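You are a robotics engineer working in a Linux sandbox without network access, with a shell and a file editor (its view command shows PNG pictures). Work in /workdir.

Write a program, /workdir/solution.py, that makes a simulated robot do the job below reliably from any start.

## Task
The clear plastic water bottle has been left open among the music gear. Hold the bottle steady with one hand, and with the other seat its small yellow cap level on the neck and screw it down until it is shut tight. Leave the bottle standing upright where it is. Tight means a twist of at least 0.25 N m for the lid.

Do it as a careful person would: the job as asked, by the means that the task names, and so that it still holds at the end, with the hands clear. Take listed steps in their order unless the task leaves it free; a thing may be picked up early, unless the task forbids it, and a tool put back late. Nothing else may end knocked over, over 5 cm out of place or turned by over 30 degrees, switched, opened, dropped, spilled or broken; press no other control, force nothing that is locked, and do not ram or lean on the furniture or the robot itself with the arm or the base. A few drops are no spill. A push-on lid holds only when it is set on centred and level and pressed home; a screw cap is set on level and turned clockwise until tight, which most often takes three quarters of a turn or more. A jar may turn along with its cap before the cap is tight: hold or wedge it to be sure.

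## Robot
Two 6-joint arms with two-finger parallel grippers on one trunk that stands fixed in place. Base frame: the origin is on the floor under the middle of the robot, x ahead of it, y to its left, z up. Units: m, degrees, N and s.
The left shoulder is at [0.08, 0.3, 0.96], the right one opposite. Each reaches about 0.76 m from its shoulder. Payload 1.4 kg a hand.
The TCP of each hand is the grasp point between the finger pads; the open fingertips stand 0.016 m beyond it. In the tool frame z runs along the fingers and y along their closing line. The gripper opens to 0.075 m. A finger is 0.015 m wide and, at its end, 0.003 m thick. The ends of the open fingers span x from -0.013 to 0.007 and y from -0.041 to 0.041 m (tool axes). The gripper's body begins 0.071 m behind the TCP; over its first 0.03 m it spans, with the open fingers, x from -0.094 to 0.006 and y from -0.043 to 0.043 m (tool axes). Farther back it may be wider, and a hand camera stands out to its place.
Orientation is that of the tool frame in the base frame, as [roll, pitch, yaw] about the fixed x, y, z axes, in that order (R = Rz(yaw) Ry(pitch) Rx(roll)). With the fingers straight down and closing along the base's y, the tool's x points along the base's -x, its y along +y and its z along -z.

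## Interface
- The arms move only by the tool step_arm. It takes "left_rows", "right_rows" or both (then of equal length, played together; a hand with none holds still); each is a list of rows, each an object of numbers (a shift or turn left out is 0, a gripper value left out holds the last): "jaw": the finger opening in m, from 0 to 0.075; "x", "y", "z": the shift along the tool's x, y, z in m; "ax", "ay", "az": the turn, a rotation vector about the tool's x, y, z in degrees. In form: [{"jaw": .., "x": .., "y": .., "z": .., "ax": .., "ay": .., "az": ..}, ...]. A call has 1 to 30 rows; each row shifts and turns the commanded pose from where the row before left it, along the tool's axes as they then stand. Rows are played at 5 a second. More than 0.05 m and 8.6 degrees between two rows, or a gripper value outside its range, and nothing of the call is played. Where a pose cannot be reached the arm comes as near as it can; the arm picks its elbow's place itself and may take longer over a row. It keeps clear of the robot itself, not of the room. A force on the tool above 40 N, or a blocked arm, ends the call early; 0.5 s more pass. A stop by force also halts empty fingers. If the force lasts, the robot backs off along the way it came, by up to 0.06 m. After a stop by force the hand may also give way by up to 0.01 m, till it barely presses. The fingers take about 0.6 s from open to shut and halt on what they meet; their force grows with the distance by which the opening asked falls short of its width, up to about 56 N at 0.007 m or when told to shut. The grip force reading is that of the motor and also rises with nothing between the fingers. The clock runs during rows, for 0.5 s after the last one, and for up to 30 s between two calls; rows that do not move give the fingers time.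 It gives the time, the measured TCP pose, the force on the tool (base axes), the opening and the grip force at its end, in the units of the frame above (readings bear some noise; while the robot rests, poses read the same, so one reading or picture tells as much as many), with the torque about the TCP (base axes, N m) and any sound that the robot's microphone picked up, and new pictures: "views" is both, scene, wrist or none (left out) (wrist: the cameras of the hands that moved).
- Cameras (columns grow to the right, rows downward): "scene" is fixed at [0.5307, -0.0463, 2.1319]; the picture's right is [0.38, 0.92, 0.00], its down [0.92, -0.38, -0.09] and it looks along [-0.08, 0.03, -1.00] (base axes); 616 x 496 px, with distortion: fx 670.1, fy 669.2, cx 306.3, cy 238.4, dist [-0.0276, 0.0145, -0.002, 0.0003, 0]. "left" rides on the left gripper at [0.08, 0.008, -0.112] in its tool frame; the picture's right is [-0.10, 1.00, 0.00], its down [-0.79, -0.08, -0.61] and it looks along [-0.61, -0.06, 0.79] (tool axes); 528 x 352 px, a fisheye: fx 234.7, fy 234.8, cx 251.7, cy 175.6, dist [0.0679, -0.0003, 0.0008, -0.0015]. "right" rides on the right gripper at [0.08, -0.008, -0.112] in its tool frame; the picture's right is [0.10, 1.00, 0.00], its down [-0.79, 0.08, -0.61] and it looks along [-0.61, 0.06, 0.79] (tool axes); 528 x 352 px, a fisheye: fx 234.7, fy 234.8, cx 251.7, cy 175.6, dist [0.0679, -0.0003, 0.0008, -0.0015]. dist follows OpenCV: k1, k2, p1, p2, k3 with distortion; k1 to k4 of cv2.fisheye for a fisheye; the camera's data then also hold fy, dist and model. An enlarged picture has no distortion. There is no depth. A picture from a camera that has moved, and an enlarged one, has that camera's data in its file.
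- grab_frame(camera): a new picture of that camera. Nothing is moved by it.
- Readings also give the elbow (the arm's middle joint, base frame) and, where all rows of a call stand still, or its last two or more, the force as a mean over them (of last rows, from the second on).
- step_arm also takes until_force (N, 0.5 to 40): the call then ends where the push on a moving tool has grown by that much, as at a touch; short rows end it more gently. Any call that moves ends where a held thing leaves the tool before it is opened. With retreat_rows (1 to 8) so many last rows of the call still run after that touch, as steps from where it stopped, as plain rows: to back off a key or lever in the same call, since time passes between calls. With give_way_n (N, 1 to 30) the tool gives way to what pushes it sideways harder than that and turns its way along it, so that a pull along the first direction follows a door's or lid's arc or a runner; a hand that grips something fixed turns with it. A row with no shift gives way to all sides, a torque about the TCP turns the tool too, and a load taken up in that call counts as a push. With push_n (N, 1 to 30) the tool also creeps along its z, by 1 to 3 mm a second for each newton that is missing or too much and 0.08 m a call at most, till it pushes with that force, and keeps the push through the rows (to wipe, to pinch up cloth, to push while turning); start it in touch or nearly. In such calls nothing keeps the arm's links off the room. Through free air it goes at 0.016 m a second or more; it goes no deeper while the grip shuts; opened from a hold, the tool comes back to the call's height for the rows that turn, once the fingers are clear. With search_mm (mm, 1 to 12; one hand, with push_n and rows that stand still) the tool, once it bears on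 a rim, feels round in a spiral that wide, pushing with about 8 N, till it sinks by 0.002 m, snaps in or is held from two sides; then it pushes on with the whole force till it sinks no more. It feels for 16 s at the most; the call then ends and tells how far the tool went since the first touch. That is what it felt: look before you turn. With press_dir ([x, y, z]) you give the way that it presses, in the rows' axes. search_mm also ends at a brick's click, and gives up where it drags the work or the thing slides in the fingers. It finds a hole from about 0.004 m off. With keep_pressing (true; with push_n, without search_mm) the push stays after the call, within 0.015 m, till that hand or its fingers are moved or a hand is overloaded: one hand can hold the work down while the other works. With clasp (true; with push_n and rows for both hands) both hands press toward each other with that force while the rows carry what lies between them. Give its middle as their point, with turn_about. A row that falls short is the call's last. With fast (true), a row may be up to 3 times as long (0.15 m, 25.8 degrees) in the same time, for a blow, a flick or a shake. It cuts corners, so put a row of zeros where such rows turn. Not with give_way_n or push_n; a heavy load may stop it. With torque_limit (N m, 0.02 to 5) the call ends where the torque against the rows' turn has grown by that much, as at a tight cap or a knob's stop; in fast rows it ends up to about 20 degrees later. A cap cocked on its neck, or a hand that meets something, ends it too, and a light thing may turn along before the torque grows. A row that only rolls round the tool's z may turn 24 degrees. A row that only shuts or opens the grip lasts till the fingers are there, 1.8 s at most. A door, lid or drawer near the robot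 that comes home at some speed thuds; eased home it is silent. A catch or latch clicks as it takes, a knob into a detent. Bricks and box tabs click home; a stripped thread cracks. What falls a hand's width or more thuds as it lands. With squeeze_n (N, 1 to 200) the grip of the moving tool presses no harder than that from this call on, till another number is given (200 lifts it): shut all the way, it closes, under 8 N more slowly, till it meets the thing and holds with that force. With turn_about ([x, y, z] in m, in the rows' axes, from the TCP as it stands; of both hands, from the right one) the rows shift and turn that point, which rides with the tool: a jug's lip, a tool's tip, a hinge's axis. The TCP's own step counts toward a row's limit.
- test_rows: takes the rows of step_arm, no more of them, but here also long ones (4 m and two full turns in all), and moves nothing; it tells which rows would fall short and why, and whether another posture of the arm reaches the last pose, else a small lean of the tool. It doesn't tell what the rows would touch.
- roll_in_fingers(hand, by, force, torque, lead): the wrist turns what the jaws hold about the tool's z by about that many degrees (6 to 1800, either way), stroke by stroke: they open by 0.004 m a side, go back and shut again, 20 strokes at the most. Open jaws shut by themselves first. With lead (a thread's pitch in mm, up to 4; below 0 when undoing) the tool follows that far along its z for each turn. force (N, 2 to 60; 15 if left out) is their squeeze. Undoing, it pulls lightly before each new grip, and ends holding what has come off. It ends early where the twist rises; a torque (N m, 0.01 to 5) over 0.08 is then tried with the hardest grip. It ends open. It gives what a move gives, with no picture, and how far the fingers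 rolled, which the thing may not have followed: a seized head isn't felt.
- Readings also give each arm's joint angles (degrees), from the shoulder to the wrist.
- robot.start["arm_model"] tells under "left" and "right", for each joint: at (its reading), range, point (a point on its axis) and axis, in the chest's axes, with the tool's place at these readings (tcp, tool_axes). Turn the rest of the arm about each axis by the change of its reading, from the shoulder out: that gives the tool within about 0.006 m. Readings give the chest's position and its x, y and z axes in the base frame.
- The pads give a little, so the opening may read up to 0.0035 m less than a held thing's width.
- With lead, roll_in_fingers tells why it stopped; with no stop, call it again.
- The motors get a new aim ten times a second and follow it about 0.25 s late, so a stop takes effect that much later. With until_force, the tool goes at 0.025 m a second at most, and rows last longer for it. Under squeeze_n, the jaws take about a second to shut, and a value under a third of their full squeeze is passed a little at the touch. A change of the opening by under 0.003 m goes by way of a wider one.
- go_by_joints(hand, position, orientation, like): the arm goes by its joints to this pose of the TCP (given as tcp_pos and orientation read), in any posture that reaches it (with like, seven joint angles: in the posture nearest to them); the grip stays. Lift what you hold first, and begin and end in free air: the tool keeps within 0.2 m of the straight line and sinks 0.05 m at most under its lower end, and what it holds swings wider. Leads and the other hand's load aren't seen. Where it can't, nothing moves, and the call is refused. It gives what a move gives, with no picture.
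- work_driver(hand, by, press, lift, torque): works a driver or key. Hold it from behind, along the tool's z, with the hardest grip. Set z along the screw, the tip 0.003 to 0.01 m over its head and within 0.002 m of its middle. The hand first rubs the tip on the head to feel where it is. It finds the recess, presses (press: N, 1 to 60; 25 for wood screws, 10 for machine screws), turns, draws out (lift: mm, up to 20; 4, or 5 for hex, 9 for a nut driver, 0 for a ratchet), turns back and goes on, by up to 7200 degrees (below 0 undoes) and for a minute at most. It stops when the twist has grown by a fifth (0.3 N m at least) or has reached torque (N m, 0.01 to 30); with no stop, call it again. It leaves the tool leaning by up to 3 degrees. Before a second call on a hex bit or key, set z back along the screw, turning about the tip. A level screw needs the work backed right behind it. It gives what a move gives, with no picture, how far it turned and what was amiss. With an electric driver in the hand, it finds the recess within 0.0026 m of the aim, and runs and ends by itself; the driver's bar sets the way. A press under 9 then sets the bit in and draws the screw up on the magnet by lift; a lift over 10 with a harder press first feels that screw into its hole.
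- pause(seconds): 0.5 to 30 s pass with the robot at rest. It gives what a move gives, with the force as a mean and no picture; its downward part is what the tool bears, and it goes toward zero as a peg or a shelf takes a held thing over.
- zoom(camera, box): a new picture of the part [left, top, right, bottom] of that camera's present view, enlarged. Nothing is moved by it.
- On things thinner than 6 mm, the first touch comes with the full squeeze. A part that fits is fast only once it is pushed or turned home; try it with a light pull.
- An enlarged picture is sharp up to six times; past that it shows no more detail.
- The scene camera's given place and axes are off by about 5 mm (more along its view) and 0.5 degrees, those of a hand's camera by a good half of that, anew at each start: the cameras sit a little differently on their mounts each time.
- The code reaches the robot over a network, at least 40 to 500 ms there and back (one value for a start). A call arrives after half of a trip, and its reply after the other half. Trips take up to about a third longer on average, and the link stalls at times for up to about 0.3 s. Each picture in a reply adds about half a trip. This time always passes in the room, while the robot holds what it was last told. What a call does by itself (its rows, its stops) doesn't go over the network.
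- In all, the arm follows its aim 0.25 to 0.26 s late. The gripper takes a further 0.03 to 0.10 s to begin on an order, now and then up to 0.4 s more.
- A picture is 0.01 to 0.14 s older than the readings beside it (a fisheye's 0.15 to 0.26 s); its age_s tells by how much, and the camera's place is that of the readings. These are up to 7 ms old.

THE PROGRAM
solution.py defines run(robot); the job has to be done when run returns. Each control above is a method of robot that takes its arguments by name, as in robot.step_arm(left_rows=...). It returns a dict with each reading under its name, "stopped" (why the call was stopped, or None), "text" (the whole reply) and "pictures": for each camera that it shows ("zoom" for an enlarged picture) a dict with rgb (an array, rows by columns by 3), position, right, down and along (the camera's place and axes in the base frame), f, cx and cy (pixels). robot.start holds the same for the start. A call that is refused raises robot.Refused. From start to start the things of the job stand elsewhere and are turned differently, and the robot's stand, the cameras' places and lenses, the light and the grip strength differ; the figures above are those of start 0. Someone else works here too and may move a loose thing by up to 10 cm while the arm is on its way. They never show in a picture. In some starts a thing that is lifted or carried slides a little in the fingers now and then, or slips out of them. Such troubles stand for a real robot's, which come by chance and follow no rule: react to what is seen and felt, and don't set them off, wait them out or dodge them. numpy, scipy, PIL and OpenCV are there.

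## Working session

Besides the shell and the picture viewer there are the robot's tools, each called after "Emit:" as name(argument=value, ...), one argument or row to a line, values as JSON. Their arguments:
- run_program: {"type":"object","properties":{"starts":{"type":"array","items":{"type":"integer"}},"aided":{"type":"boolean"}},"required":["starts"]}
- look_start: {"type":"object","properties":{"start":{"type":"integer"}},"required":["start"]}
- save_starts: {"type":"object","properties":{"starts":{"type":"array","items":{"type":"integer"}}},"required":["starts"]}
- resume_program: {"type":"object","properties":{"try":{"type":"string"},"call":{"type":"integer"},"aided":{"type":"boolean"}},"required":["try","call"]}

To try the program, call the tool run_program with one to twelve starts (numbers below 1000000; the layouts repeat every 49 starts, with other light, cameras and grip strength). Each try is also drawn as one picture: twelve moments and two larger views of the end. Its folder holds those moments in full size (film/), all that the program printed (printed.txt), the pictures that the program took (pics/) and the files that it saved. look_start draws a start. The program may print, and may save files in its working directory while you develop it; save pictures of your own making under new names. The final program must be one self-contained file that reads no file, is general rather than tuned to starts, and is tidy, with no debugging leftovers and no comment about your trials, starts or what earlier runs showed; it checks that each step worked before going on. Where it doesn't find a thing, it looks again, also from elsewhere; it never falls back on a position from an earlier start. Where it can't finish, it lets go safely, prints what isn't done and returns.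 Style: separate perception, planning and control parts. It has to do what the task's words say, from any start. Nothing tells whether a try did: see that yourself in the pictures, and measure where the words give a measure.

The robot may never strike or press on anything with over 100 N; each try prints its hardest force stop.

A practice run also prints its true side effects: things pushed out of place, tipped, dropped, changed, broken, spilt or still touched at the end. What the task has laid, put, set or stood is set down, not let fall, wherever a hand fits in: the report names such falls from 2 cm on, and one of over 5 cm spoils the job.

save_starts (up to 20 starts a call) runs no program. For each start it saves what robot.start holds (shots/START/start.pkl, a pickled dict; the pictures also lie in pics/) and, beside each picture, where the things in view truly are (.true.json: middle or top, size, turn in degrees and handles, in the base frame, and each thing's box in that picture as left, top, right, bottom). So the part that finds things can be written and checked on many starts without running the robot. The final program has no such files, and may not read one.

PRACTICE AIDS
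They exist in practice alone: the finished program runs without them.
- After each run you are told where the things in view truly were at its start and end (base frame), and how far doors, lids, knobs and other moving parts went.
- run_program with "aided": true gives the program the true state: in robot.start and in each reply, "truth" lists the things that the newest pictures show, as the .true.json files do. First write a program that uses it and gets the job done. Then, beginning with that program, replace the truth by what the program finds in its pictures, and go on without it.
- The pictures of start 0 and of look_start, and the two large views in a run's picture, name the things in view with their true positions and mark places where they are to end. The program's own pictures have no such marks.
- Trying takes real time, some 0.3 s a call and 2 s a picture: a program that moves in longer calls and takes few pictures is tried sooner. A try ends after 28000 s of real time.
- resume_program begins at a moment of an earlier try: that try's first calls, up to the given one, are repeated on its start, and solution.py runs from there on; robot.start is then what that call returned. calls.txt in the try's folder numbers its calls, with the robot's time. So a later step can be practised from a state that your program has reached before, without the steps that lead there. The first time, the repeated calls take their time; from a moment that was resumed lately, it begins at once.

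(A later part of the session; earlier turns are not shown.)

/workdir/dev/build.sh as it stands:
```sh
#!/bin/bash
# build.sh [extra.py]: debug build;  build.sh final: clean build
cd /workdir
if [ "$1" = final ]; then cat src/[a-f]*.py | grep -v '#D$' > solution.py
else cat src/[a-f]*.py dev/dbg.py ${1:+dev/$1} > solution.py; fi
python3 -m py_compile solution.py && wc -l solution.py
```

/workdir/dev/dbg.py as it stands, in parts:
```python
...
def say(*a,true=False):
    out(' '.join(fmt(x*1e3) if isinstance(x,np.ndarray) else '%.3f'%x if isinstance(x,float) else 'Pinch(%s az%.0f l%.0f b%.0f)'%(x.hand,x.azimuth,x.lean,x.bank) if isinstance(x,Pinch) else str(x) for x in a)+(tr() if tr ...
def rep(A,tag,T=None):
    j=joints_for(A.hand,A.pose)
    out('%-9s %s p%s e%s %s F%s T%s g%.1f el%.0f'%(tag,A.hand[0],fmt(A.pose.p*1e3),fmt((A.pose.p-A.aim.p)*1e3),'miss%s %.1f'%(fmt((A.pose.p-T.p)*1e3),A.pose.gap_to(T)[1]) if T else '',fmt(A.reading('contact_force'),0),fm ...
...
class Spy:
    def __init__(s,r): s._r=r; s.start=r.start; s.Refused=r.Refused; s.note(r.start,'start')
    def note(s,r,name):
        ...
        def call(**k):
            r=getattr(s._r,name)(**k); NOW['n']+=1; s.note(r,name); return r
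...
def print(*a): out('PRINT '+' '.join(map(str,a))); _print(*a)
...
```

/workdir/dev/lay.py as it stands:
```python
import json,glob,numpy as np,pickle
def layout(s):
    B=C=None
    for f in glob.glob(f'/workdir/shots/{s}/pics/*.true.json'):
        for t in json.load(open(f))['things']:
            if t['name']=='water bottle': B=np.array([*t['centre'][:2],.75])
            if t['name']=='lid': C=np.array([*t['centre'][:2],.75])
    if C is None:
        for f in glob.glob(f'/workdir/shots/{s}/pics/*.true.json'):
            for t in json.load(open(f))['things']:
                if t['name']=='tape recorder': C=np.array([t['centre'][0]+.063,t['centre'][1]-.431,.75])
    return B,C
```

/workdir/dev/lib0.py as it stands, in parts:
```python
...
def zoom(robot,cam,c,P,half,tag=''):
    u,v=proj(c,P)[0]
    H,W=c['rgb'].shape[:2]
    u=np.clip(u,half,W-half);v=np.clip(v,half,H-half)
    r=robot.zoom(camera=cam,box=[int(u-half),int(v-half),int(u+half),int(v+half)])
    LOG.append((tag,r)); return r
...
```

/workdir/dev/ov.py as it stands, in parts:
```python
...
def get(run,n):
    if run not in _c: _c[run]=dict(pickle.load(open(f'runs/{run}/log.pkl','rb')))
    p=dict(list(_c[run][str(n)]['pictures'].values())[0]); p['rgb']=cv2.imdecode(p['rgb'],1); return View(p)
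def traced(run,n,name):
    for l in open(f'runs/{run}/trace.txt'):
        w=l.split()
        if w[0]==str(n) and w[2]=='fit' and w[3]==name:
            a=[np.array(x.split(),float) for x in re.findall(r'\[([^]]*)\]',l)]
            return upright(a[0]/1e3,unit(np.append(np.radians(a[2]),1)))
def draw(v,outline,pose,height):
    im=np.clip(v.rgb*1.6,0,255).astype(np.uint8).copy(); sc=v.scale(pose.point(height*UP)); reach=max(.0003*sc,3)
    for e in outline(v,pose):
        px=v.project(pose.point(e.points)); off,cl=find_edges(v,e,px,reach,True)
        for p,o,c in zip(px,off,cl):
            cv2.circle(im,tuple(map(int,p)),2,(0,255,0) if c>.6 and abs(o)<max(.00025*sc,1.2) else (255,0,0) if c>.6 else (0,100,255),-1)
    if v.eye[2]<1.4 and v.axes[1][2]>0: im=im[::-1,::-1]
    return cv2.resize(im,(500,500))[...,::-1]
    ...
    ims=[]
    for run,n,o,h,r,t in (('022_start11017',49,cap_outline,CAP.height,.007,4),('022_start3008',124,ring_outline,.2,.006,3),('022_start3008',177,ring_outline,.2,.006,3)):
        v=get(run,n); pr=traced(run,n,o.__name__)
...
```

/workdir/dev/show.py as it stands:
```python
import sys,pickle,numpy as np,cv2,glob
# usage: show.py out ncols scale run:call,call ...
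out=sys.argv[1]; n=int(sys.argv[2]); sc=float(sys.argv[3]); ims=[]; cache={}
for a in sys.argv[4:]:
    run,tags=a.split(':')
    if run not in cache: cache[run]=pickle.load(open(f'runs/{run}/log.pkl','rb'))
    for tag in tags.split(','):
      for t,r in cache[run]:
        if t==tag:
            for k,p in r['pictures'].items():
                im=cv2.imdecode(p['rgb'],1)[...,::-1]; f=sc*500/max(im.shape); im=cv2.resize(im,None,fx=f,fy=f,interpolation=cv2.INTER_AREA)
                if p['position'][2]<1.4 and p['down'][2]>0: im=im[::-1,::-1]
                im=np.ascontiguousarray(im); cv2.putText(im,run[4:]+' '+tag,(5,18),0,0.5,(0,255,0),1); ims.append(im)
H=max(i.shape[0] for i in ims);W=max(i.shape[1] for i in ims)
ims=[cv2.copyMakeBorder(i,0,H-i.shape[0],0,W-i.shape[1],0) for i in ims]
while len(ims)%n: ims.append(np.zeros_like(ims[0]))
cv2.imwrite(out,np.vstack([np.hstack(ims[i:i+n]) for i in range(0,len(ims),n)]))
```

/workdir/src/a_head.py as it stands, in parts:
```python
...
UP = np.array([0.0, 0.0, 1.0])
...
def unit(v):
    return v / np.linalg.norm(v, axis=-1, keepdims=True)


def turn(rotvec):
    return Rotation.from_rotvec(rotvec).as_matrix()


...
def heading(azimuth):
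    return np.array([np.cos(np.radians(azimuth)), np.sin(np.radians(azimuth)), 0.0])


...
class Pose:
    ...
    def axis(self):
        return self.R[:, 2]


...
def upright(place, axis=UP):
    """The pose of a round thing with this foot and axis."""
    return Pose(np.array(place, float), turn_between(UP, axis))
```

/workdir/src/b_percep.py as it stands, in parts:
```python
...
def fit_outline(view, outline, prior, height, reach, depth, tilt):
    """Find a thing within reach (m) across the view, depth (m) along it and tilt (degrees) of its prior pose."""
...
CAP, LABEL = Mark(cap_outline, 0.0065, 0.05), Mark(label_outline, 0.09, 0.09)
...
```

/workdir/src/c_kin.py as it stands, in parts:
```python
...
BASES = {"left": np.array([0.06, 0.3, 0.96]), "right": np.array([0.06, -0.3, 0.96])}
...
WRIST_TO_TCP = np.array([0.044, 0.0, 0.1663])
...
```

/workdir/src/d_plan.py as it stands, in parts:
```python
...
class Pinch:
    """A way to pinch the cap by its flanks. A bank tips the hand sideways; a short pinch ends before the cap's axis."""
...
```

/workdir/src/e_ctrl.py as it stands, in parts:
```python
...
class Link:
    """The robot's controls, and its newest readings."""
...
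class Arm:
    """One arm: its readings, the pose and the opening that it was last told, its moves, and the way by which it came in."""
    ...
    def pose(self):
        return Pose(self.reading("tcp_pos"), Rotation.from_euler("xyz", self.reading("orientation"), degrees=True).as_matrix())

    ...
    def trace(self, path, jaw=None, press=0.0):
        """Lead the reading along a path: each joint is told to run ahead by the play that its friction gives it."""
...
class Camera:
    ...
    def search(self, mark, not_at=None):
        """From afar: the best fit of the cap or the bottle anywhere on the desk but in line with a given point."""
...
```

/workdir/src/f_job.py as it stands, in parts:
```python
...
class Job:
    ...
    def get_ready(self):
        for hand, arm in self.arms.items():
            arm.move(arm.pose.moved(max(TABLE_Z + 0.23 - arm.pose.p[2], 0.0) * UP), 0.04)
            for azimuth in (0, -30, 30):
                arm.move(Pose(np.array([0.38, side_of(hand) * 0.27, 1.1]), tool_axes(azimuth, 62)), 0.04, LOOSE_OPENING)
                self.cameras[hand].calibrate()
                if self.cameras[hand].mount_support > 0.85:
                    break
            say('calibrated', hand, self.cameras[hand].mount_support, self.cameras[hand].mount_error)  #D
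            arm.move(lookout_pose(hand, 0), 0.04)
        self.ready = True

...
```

```bash
cd /workdir && cat > /tmp/r.py <<'E'
import sys; sys.path.insert(0,'dev')
from ov import *
def mount(run,hand):
    for l in open(f'runs/{run}/trace.txt'):
        if 'calibrated '+hand in l: return np.array(re.findall(r'\[([^]]*)\]',l)[0].split(),float)/1e3
ims=[]
for run,n in (('026_start79',27),('026_start79',30),('026_start30',31),('026_start1000',28),('026_start1000',36),('026_start1000',70)):
    v=get(run,n); pr=traced(run,n,'cap_outline')
    f=fit_outline(v,cap_outline,pr,CAP.height,.008,.006,1.5); print(run,n,f.support,np.degrees(f.pose.axis[:2]))
    im=draw(v,cap_outline,f.pose,CAP.height).copy(); cv2.putText(im,f'{run[4:]} {n}',(5,18),0,.5,(0,255,0),1); ims.append(im)
cv2.imwrite('/tmp/a.png',np.vstack([np.hstack(ims[i:i+3]) for i in (0,3)]))
E
python3 /tmp/r.py
```

```text
026_start79 27 0.6630898714065552 [ 4.6 -0.5]
026_start79 30 0.796046257019043 [ 5.7 -0.4]
026_start30 31 0.9022120237350464 [ 4.9 -0.1]
026_start1000 28 0.7069624662399292 [ 11.2 -20.3]
026_start1000 36 0.7910362482070923 [ 16.7 -22.3]
026_start1000 70 0.7198519110679626 [ 10.3 -19.7]
```

View /tmp/a.png

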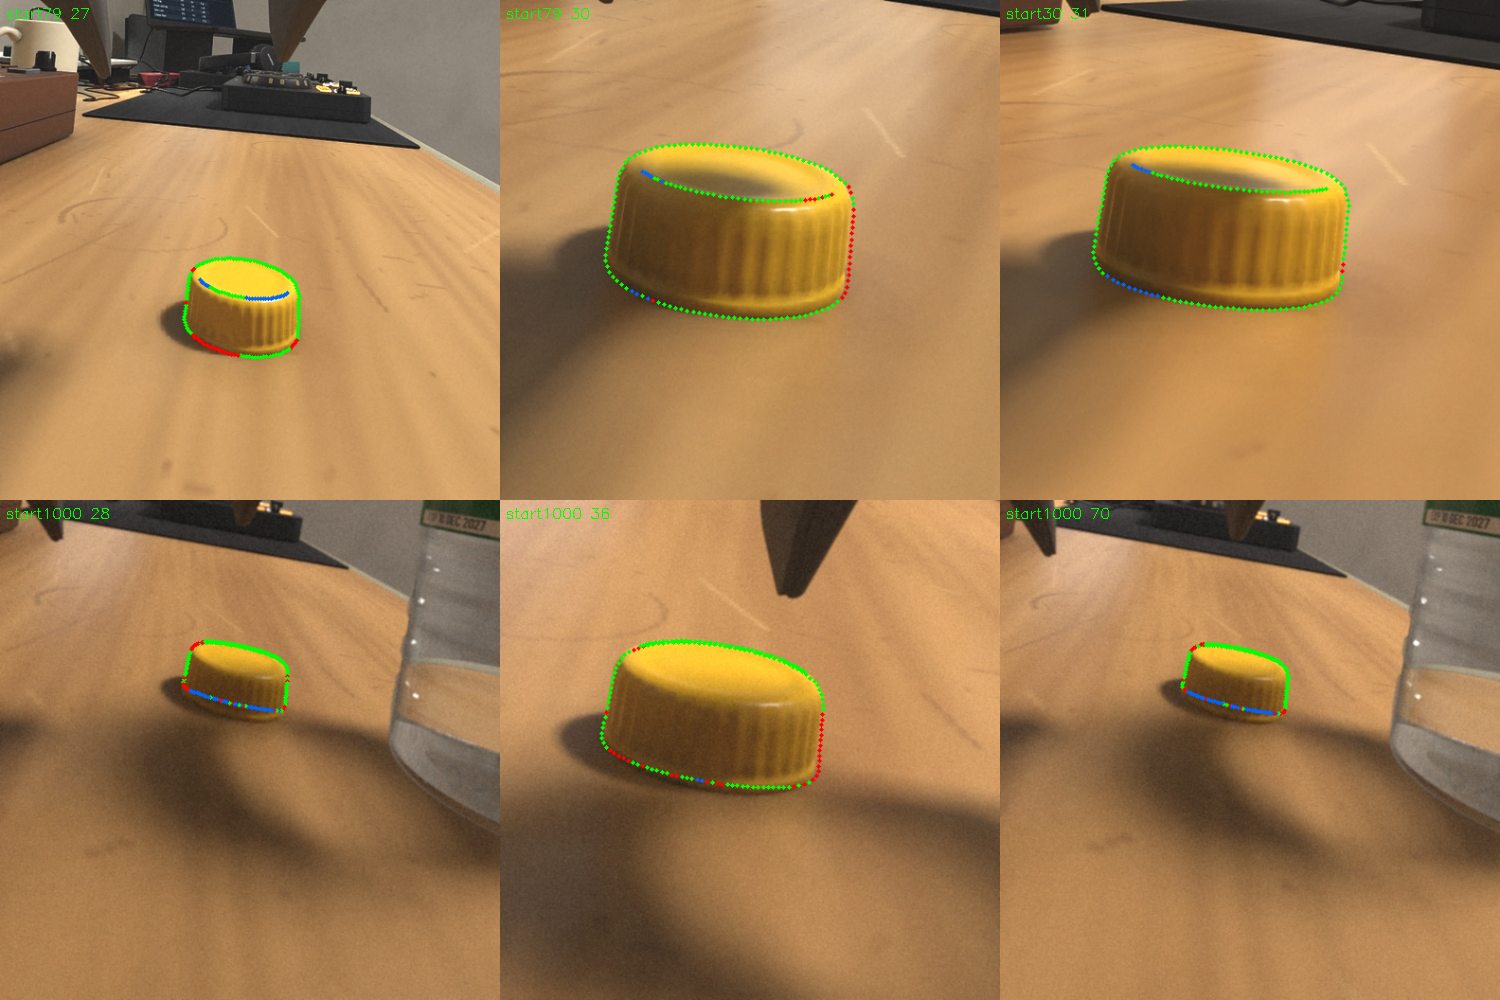

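```bash
cd /workdir && cat > dev/pinchsteps.py <<'E'
def _run(robot):
    link=Link(robot); A=Arm(link,'left')
    for jaw in (None,.038,.034,.031,.028,.024,.018):
        if jaw: robot.step_arm(left_rows=[{'jaw':jaw},{}],squeeze_n=25)
        r=link.call('pause',seconds=.5); rep(A,'step')
        z=robot.zoom(camera='left',box=[175,20,335,180]); say('z',true=True)
E
sed -i "s/s.note(r.start,'start')/s.note(r.start,'start')/" dev/dbg.py; dev/build.sh pinchsteps.py; sed -n 28,34p runs/026_start79/calls.txt
```

```text
1457 solution.py
28 39.3 s step_arm
29 40.6 s pause
30 41.0 s zoom
31 43.3 s step_arm
32 45.3 s step_arm
33 48.2 s step_arm
34 49.4 s step_arm
```

Emit:
resume_program(
  try="026_start79",
  call=32,
  aided=true,
)

```text
start 79: the program ran to its end; ended at 66 s after 20 calls; force stops 0; side effects: none; picture: runs/027_start79/film.png
truly, at the start (base frame, m): water bottle middle [0.473, 0.083, 0.856], turned -101.0 degrees; tape record key middle [0.514, 0.412, 0.793], slid to -0.0 (shut 0.0, open 0.002); tape play key middle [0.537, 0.39, 0.793], slid to -0.0 (shut 0.0, open 0.002); tape rewind key middle [0.559, 0.367, 0.793], slid to -0.0 (shut 0.0, open 0.002); tape stop key middle [0.582, 0.344, 0.793], slid to -0.0 (shut 0.0, open 0.002); cassette middle [0.424, 0.509, 0.756], turned -37.0 degrees; tape recorder lid middle [0.606, 0.436, 0.807], turned to -0.0 degrees (shut 0.0, open 100.0); tape recorder middle [0.622, 0.453, 0.778], turned -45.0 degrees; cassette middle [0.491, 0.576, 0.756], turned -46.0 degrees; velvet record brush middle [0.7, 0.233, 0.763], turned -35.0 degrees; sponge middle [0.301, 0.612, 0.766]; marker pen middle [0.732, 0.371, 0.759], turned 40.0 degrees; top desk drawers desk drawer middle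 [0.495, 0.255, 0.504], slid to 0.0 (shut 0.0, open 0.385); cassette middle [0.559, 0.643, 0.756], turned -55.0 degrees; rechargeable battery middle [0.34, 0.681, 0.757], turned -5.0 degrees; lid middle [0.686, 0.021, 0.756], turned -45.0 degrees
truly, at the end (base frame, m): water bottle middle [0.473, 0.083, 0.856], turned -101.0 degrees; lid middle [0.696, 0.015, 0.756], turned -7.0 degrees; velvet record brush middle [0.7, 0.233, 0.763], turned -35.0 degrees; record player start key middle [0.958, -0.011, 0.802], slid to -0.0 (shut 0.0, open 0.002); platter middle [0.939, 0.161, 0.807], turned to -0.0 degrees (shut 0.0, open 360.0); record player middle [0.962, 0.127, 0.804], turned -45.0 degrees; record player volume knob middle [0.984, -0.037, 0.808], turned to -140.0 degrees (shut -140.0, open 140.0); tape stop key middle [0.582, 0.344, 0.793], slid to -0.0 (shut 0.0, open 0.002); marker pen middle [0.732, 0.371, 0.759], turned 40.0 degrees; tape rewind key middle [0.559, 0.367, 0.793], slid to -0.0 (shut 0.0, open 0.002); top desk drawers desk drawer middle [0.495, 0.255, 0.504], slid to 0.0 (shut 0.0, open 0.385); tonearm middle [1.061, 0.07, 0.848], turned to 13.9 degrees (shut 14.0, open -2.0); tape recorder lid middle [0.606, 0.436, 0.807], turned to -0.0 degrees (shut 0.0, open 100.0); tape record key middle [0.514, 0.412, 0.793], slid to -0.0 (shut 0.0, open 0.002); tape recorder middle [0.622, 0.453, 0.778], turned -45.0 degrees; tonearm swivel middle [1.102, 0.112, 0.816], turned to 0.0 degrees (shut 0.0, open 48.0)
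truly, parts that move: tape record key slides from 0 (shut) to 2 (open) mm: -0 at the start, -0 to -0 on the way, -0 at the end; tape play key slides from 0 (shut) to 2 (open) mm: -0 at the start, -0 to -0 on the way, -0 at the end; tape rewind key slides from 0 (shut) to 2 (open) mm: -0 at the start, -0 to -0 on the way, -0 at the end; tape stop key slides from 0 (shut) to 2 (open) mm: -0 at the start, -0 to -0 on the way, -0 at the end; tape recorder lid turns from 0 (shut) to 100 (open) degrees: -0 at the start, -0 to -0 on the way, -0 at the end; top desk drawers desk drawer slides from 0 (shut) to 385 (open) mm: 0 at the start, 0 to 0 on the way, 0 at the end; platter turns from 0 (shut) to 360 (open) degrees: -0 at the start, -0 to -0 on the way, -0 at the end; record player start key slides from 0 (shut) to 2 (open) mm: -0 at the start, -0 to -0 on the way, -0 at the end
calls 20 clock 65.6
```

```bash
cd /workdir && cat runs/027_start79/trace.txt | cut -c1-150; python3 dev/show.py /tmp/a.png 3 1.0 027_start79:2,8,11,14,17,20
```

```text
  1  46.6 step      l p[682.7 33.7 756.9] e[0.0 0.0 0.0]  F[-4 2 2] T[0.02 -0.03 0.04] g44.1 el20
  2  46.6 z | w[473 83 856] y-101 t0 l[686 21 756] y-45 t0
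  4  49.8 step      l p[683.6 34.4 756.6] e[0.9 0.7 -0.3]  F[-3 0 1] T[0.00 -0.01 0.02] g37.7 el20
  5  49.8 z | w[473 83 856] y-101 t0 l[686 21 756] y-45 t0
  7  52.9 step      l p[683.7 34.5 756.1] e[1.0 0.8 -0.8]  F[-4 2 1] T[0.03 -0.02 0.00] g33.6 el19
  8  52.9 z | w[473 83 856] y-101 t0 l[686 21 756] y-45 t0
 10  55.8 step      l p[683.3 34.8 755.5] e[0.6 1.1 -1.4]  F[-4 2 1] T[0.04 -0.05 0.04] g30.7 el20
 11  55.8 z | w[473 83 856] y-101 t0 l[686 20 756] y-44 t0
 13  58.9 step      l p[683.8 34.9 755.6] e[1.1 1.2 -1.3]  F[-5 2 1] T[0.00 -0.03 -0.01] g27.5 el20
 14  58.9 z | w[473 83 856] y-101 t0 l[696 15 756] y-7 t0
 16  61.9 step      l p[683.4 34.6 755.5] e[0.7 0.9 -1.4]  F[-4 2 2] T[0.03 0.00 -0.02] g23.5 el20
 17  61.9 z | w[473 83 856] y-101 t0 l[696 15 756] y-7 t0
 19  65.6 step      l p[683.2 34.6 754.7] e[0.5 0.9 -2.2]  F[-4 2 2] T[0.01 -0.01 -0.01] g18.0 el20
 20  65.6 z | w[473 83 856] y-101 t0 l[696 15 756] y-7 t0
```

View /tmp/a.png

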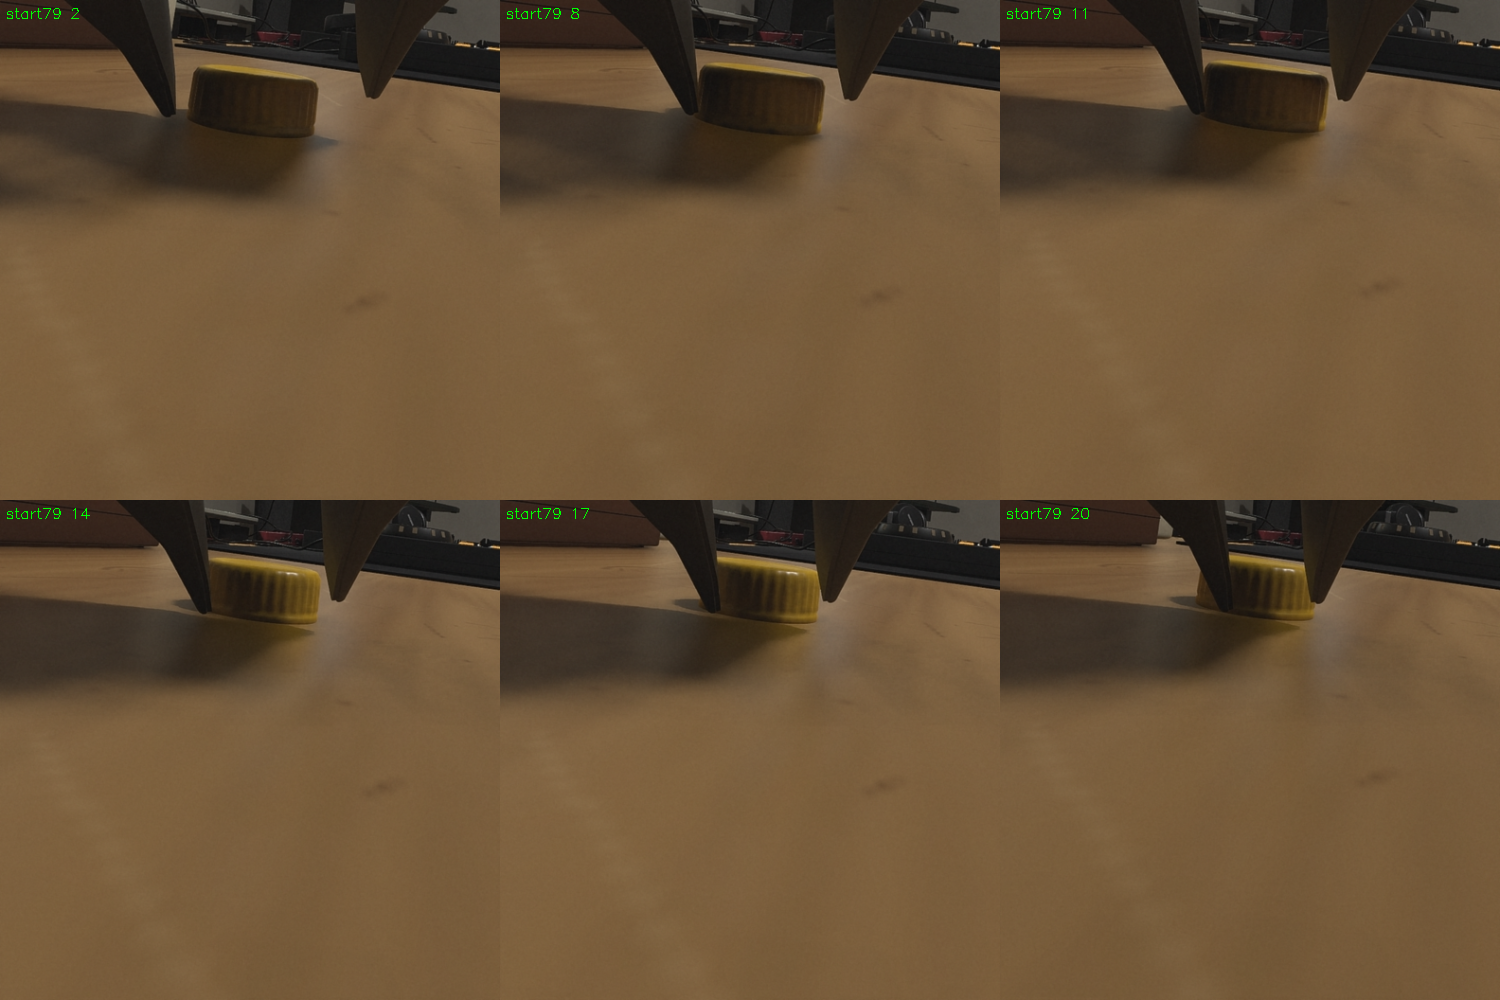

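```bash
cd /workdir && cat > /tmp/q.py <<'E'
import sys,glob,re; sys.path.insert(0,'dev')
def say(*a,**k): pass
for f in ('a_head','b_percep','c_kin','d_plan'): exec(open(f'src/{f}.py').read())
from lay import layout
np.set_printoptions(precision=1,suppress=True,linewidth=200)
rows=[]
for d in sorted(glob.glob('runs/0[12]*_start*')):
    try: T=open(d+'/trace.txt').read().split('\n')
    except OSError: continue
    s=int(d.split('start')[1]); fits=[]; P=None
    for l in T:
        m=re.search(r'(plan [-.\d]+|shift) Pinch\((\w+) az(-?\d+) l(\d+) b(-?\d+)',l)
        if m and not fits and 'replan' not in l: P=Pinch(m[2],float(m[3]),float(m[4]),float(m[5]),.004 if m[1]=='shift' else -.001)
        if ' fit cap_outline' in l and len(fits)<2:
            a=[np.array(x.split(),float) for x in re.findall(r'\[([^]]*)\]',l)]
            if len(a)==3: fits.append(upright(a[0]/1e3,unit(np.append(np.radians(a[2]),1))))
    if len(fits)==2 and P:
        B,C=layout(s%49); ah=heading(P.azimuth)
        def sl(c):
            T=P.pose(c); w=T.p-T.R@WRIST_TO_TCP-BASES[P.hand]; 
            sw=np.arctan2(w[1],w[0]); R=turn(-sw*UP)@T.R; sp=np.arctan2(R[0,2],R[2,2])
            return 1e3*(.5163-.003-np.hypot(np.hypot(*w[:2])-.02-.0739*np.sin(sp),w[2]-.0739*np.cos(sp)))
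        rows.append((s%49,d[5:],P.hand[0],P.azimuth,(fits[1].p-C)*1e3,np.degrees(fits[1].axis[:2]),'tiltahead %4.1f drift ahead %4.1f side %4.1f z %4.1f'%(np.degrees(fits[1].axis@ah),(fits[1].p-fits[0].p)@ah*1e3,(fits[1].p-fits[0].p)@heading(P.azimuth+90)*1e3,(fits[1].p-fits[0].p)[2]*1e3),'slack ideal %3.0f read %3.0f'%(sl(upright(C)),sl(fits[1]))))
for r in sorted(rows,key=lambda r:r[:2]): print(*r)
E
python3 /tmp/q.py
```

```text
0 018_start0 r 79.0 [-2.5  5.7  2.5] [-0.3  1.9] tiltahead  1.8 drift ahead  1.1 side  0.7 z  1.4 slack ideal  21 read  21
1 017_start1 r 26.0 [2.1 3.9 7.5] [-1.6 -2.4] tiltahead -2.5 drift ahead -1.6 side  0.1 z -0.2 slack ideal  40 read  45
1 022_start6028 r 26.0 [1.6 3.6 7.7] [-1.5 -2. ] tiltahead -2.2 drift ahead -1.4 side -0.6 z  0.0 slack ideal  40 read  44
2 018_start2 l -24.0 [ 1.5 -5.8 11.1] [-2.  -0.3] tiltahead -1.7 drift ahead  0.6 side -0.3 z  2.2 slack ideal  24 read  26
3 018_start3 r 21.0 [ 3.   5.8 11.5] [-2.1  0.8] tiltahead -1.7 drift ahead -0.8 side  1.4 z  0.6 slack ideal  35 read  36
4 018_start4 r 73.0 [ 4.6  0.9 -4.7] [0.4 0.8] tiltahead  0.9 drift ahead  1.3 side  1.2 z  1.3 slack ideal  54 read  47
7 018_start7 l -36.0 [ 0.2 -7.7 14.8] [-2.7  1.9] tiltahead -3.3 drift ahead -0.1 side -0.6 z  2.8 slack ideal  37 read  45
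9 018_start9 l -27.0 [ -3.6 -11.6   8.3] [0.9 3.4] tiltahead -0.7 drift ahead -0.9 side -2.5 z -1.2 slack ideal  40 read  41
9 019_start9 l -27.0 [ -3.2 -11.5   9.6] [1.  2.9] tiltahead -0.4 drift ahead -0.9 side -1.5 z -0.8 slack ideal  40 read  40
10 019_start10 r 45.0 [ 2.3  4.9 -3.2] [1.4 2.3] tiltahead  2.6 drift ahead -1.6 side  0.8 z  1.2 slack ideal  43 read  32
11 019_start11 r 22.0 [-0.2  6.7 15.6] [-1.4 -2.5] tiltahead -2.2 drift ahead -1.8 side -2.4 z  0.4 slack ideal  35 read  41
13 019_start13 r 28.0 [1.5 6.  6.4] [-1.1 -0.3] tiltahead -1.1 drift ahead -0.9 side  1.1 z -0.2 slack ideal   6 read   6
17 022_start12022 l -49.0 [ 1.8 -5.3  4.9] [-1.5 -0.4] tiltahead -0.7 drift ahead  0.7 side -3.4 z  1.2 slack ideal   8 read   9
19 019_start19 r 37.0 [0.5 8.  5.2] [ 0.3 -0.5] tiltahead -0.1 drift ahead -0.2 side  1.2 z  0.4 slack ideal   1 read  -3
19 022_start3008 r 38.0 [2.7 7.6 5.9] [ 0.2 -0.7] tiltahead -0.3 drift ahead  1.2 side  4.4 z  0.2 slack ideal  -0 read  -5
19 023_start3008 r 38.0 [1.8 7.4 6. ] [-0.4 -1.1] tiltahead -1.0 drift ahead  0.8 side  4.7 z  0.6 slack ideal  -0 read  -2
20 019_start20 l -30.0 [ 0.6 -9.2 14.9] [-3.4  0.4] tiltahead -3.1 drift ahead  1.0 side  0.0 z  1.5 slack ideal  11 read  16
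20 026_start1000 l -41.0 [  7.5 -11.6  15.1] [ 15.1 -20.4] tiltahead 24.8 drift ahead  5.5 side  2.7 z  1.5 slack ideal   1 read -112
23 022_start7030 l -32.0 [ 2.4 -9.  10.6] [-3.1 -0.1] tiltahead -2.6 drift ahead  0.0 side -1.7 z -0.2 slack ideal  40 read  43
23 022_start9039 l -33.0 [ 4.8 -6.3 11.5] [-2.5 -1.3] tiltahead -1.4 drift ahead -0.5 side  3.0 z -0.1 slack ideal  40 read  38
25 022_start1005 r 21.0 [2.1 2.4 8.8] [-2.4 -2. ] tiltahead -3.0 drift ahead -0.8 side -0.2 z  0.0 slack ideal  67 read  75
26 022_start5024 l -24.0 [ 3.5 -1.6 -3.5] [ 1.3 -3.2] tiltahead  2.5 drift ahead -0.1 side -0.4 z  0.4 slack ideal  24 read  12
26 023_start5024 l -24.0 [ 2.2 -0.4 -3.1] [ 1.4 -2.4] tiltahead  2.3 drift ahead -2.6 side -0.1 z  1.0 slack ideal  24 read  14
29 025_start29 l -32.0 [-1.5 -9.2 10.8] [-2.1  0.4] tiltahead -2.0 drift ahead -1.8 side -1.0 z  0.6 slack ideal  54 read  57
29 026_start29 l -32.0 [-1.  -9.2 11. ] [-2.1  0.5] tiltahead -2.0 drift ahead -1.9 side -0.8 z  0.7 slack ideal  54 read  57
30 025_start30 l -38.0 [ 3.7  8.8 -8.9] [10.3 -4.3] tiltahead 10.8 drift ahead -2.5 side  6.6 z  4.8 slack ideal  13 read -29
30 026_start30 l -38.0 [  6.6   3.6 -13.5] [ 4.9 -0.1] tiltahead  3.9 drift ahead  3.3 side  4.4 z  0.1 slack ideal  13 read  -8
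30 026_start79 l -33.0 [  5.3   4.  -13.1] [ 5.7 -0.4] tiltahead  5.0 drift ahead  2.3 side  2.8 z -0.2 slack ideal  20 read  -3
41 022_start11017 r 39.0 [3.9 0.9 5. ] [-0.8 -0.6] tiltahead -1.0 drift ahead -0.9 side -1.2 z -0.4 slack ideal  15 read  15
41 023_start11017 r 39.0 [3.1 0.4 5.5] [-0.3 -0.8] tiltahead -0.7 drift ahead -4.6 side -1.1 z  1.0 slack ideal  15 read  15
45 022_start10041 r 30.0 [ 0.2 10.8 11.1] [-1.9 -2.8] tiltahead -3.0 drift ahead -0.1 side  3.3 z  0.6 slack ideal  55 read  60
45 023_start10041 r 30.0 [-0.5 11.2 10.6] [-1.8 -2.7] tiltahead -2.9 drift ahead -1.4 side  3.5 z -0.3 slack ideal  68 read  73
46 022_start2006 r 26.0 [ 1.  -1.7  2.3] [ 0.5 -3.5] tiltahead -1.1 drift ahead  0.1 side -1.9 z -0.6 slack ideal  40 read  43
46 022_start8033 r 26.0 [ 0.5 -0.7  2. ] [ 0.6 -3.5] tiltahead -1.0 drift ahead -1.8 side -3.8 z  0.4 slack ideal  40 read  43
46 023_start2006 r 26.0 [-0.7 -3.1  1.6] [ 0.7 -3.1] tiltahead -0.7 drift ahead -4.9 side -1.5 z -0.3 slack ideal  53 read  57
46 023_start8033 r 26.0 [ 0.9 -0.7  2.3] [ 0.5 -3.2] tiltahead -1.0 drift ahead -2.7 side -4.0 z  0.6 slack ideal  53 read  56
47 022_start4016 l -31.0 [-0.9 -9.   5.5] [-0.2 -0. ] tiltahead -0.2 drift ahead -0.7 side -1.0 z  0.4 slack ideal  89 read  85
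```

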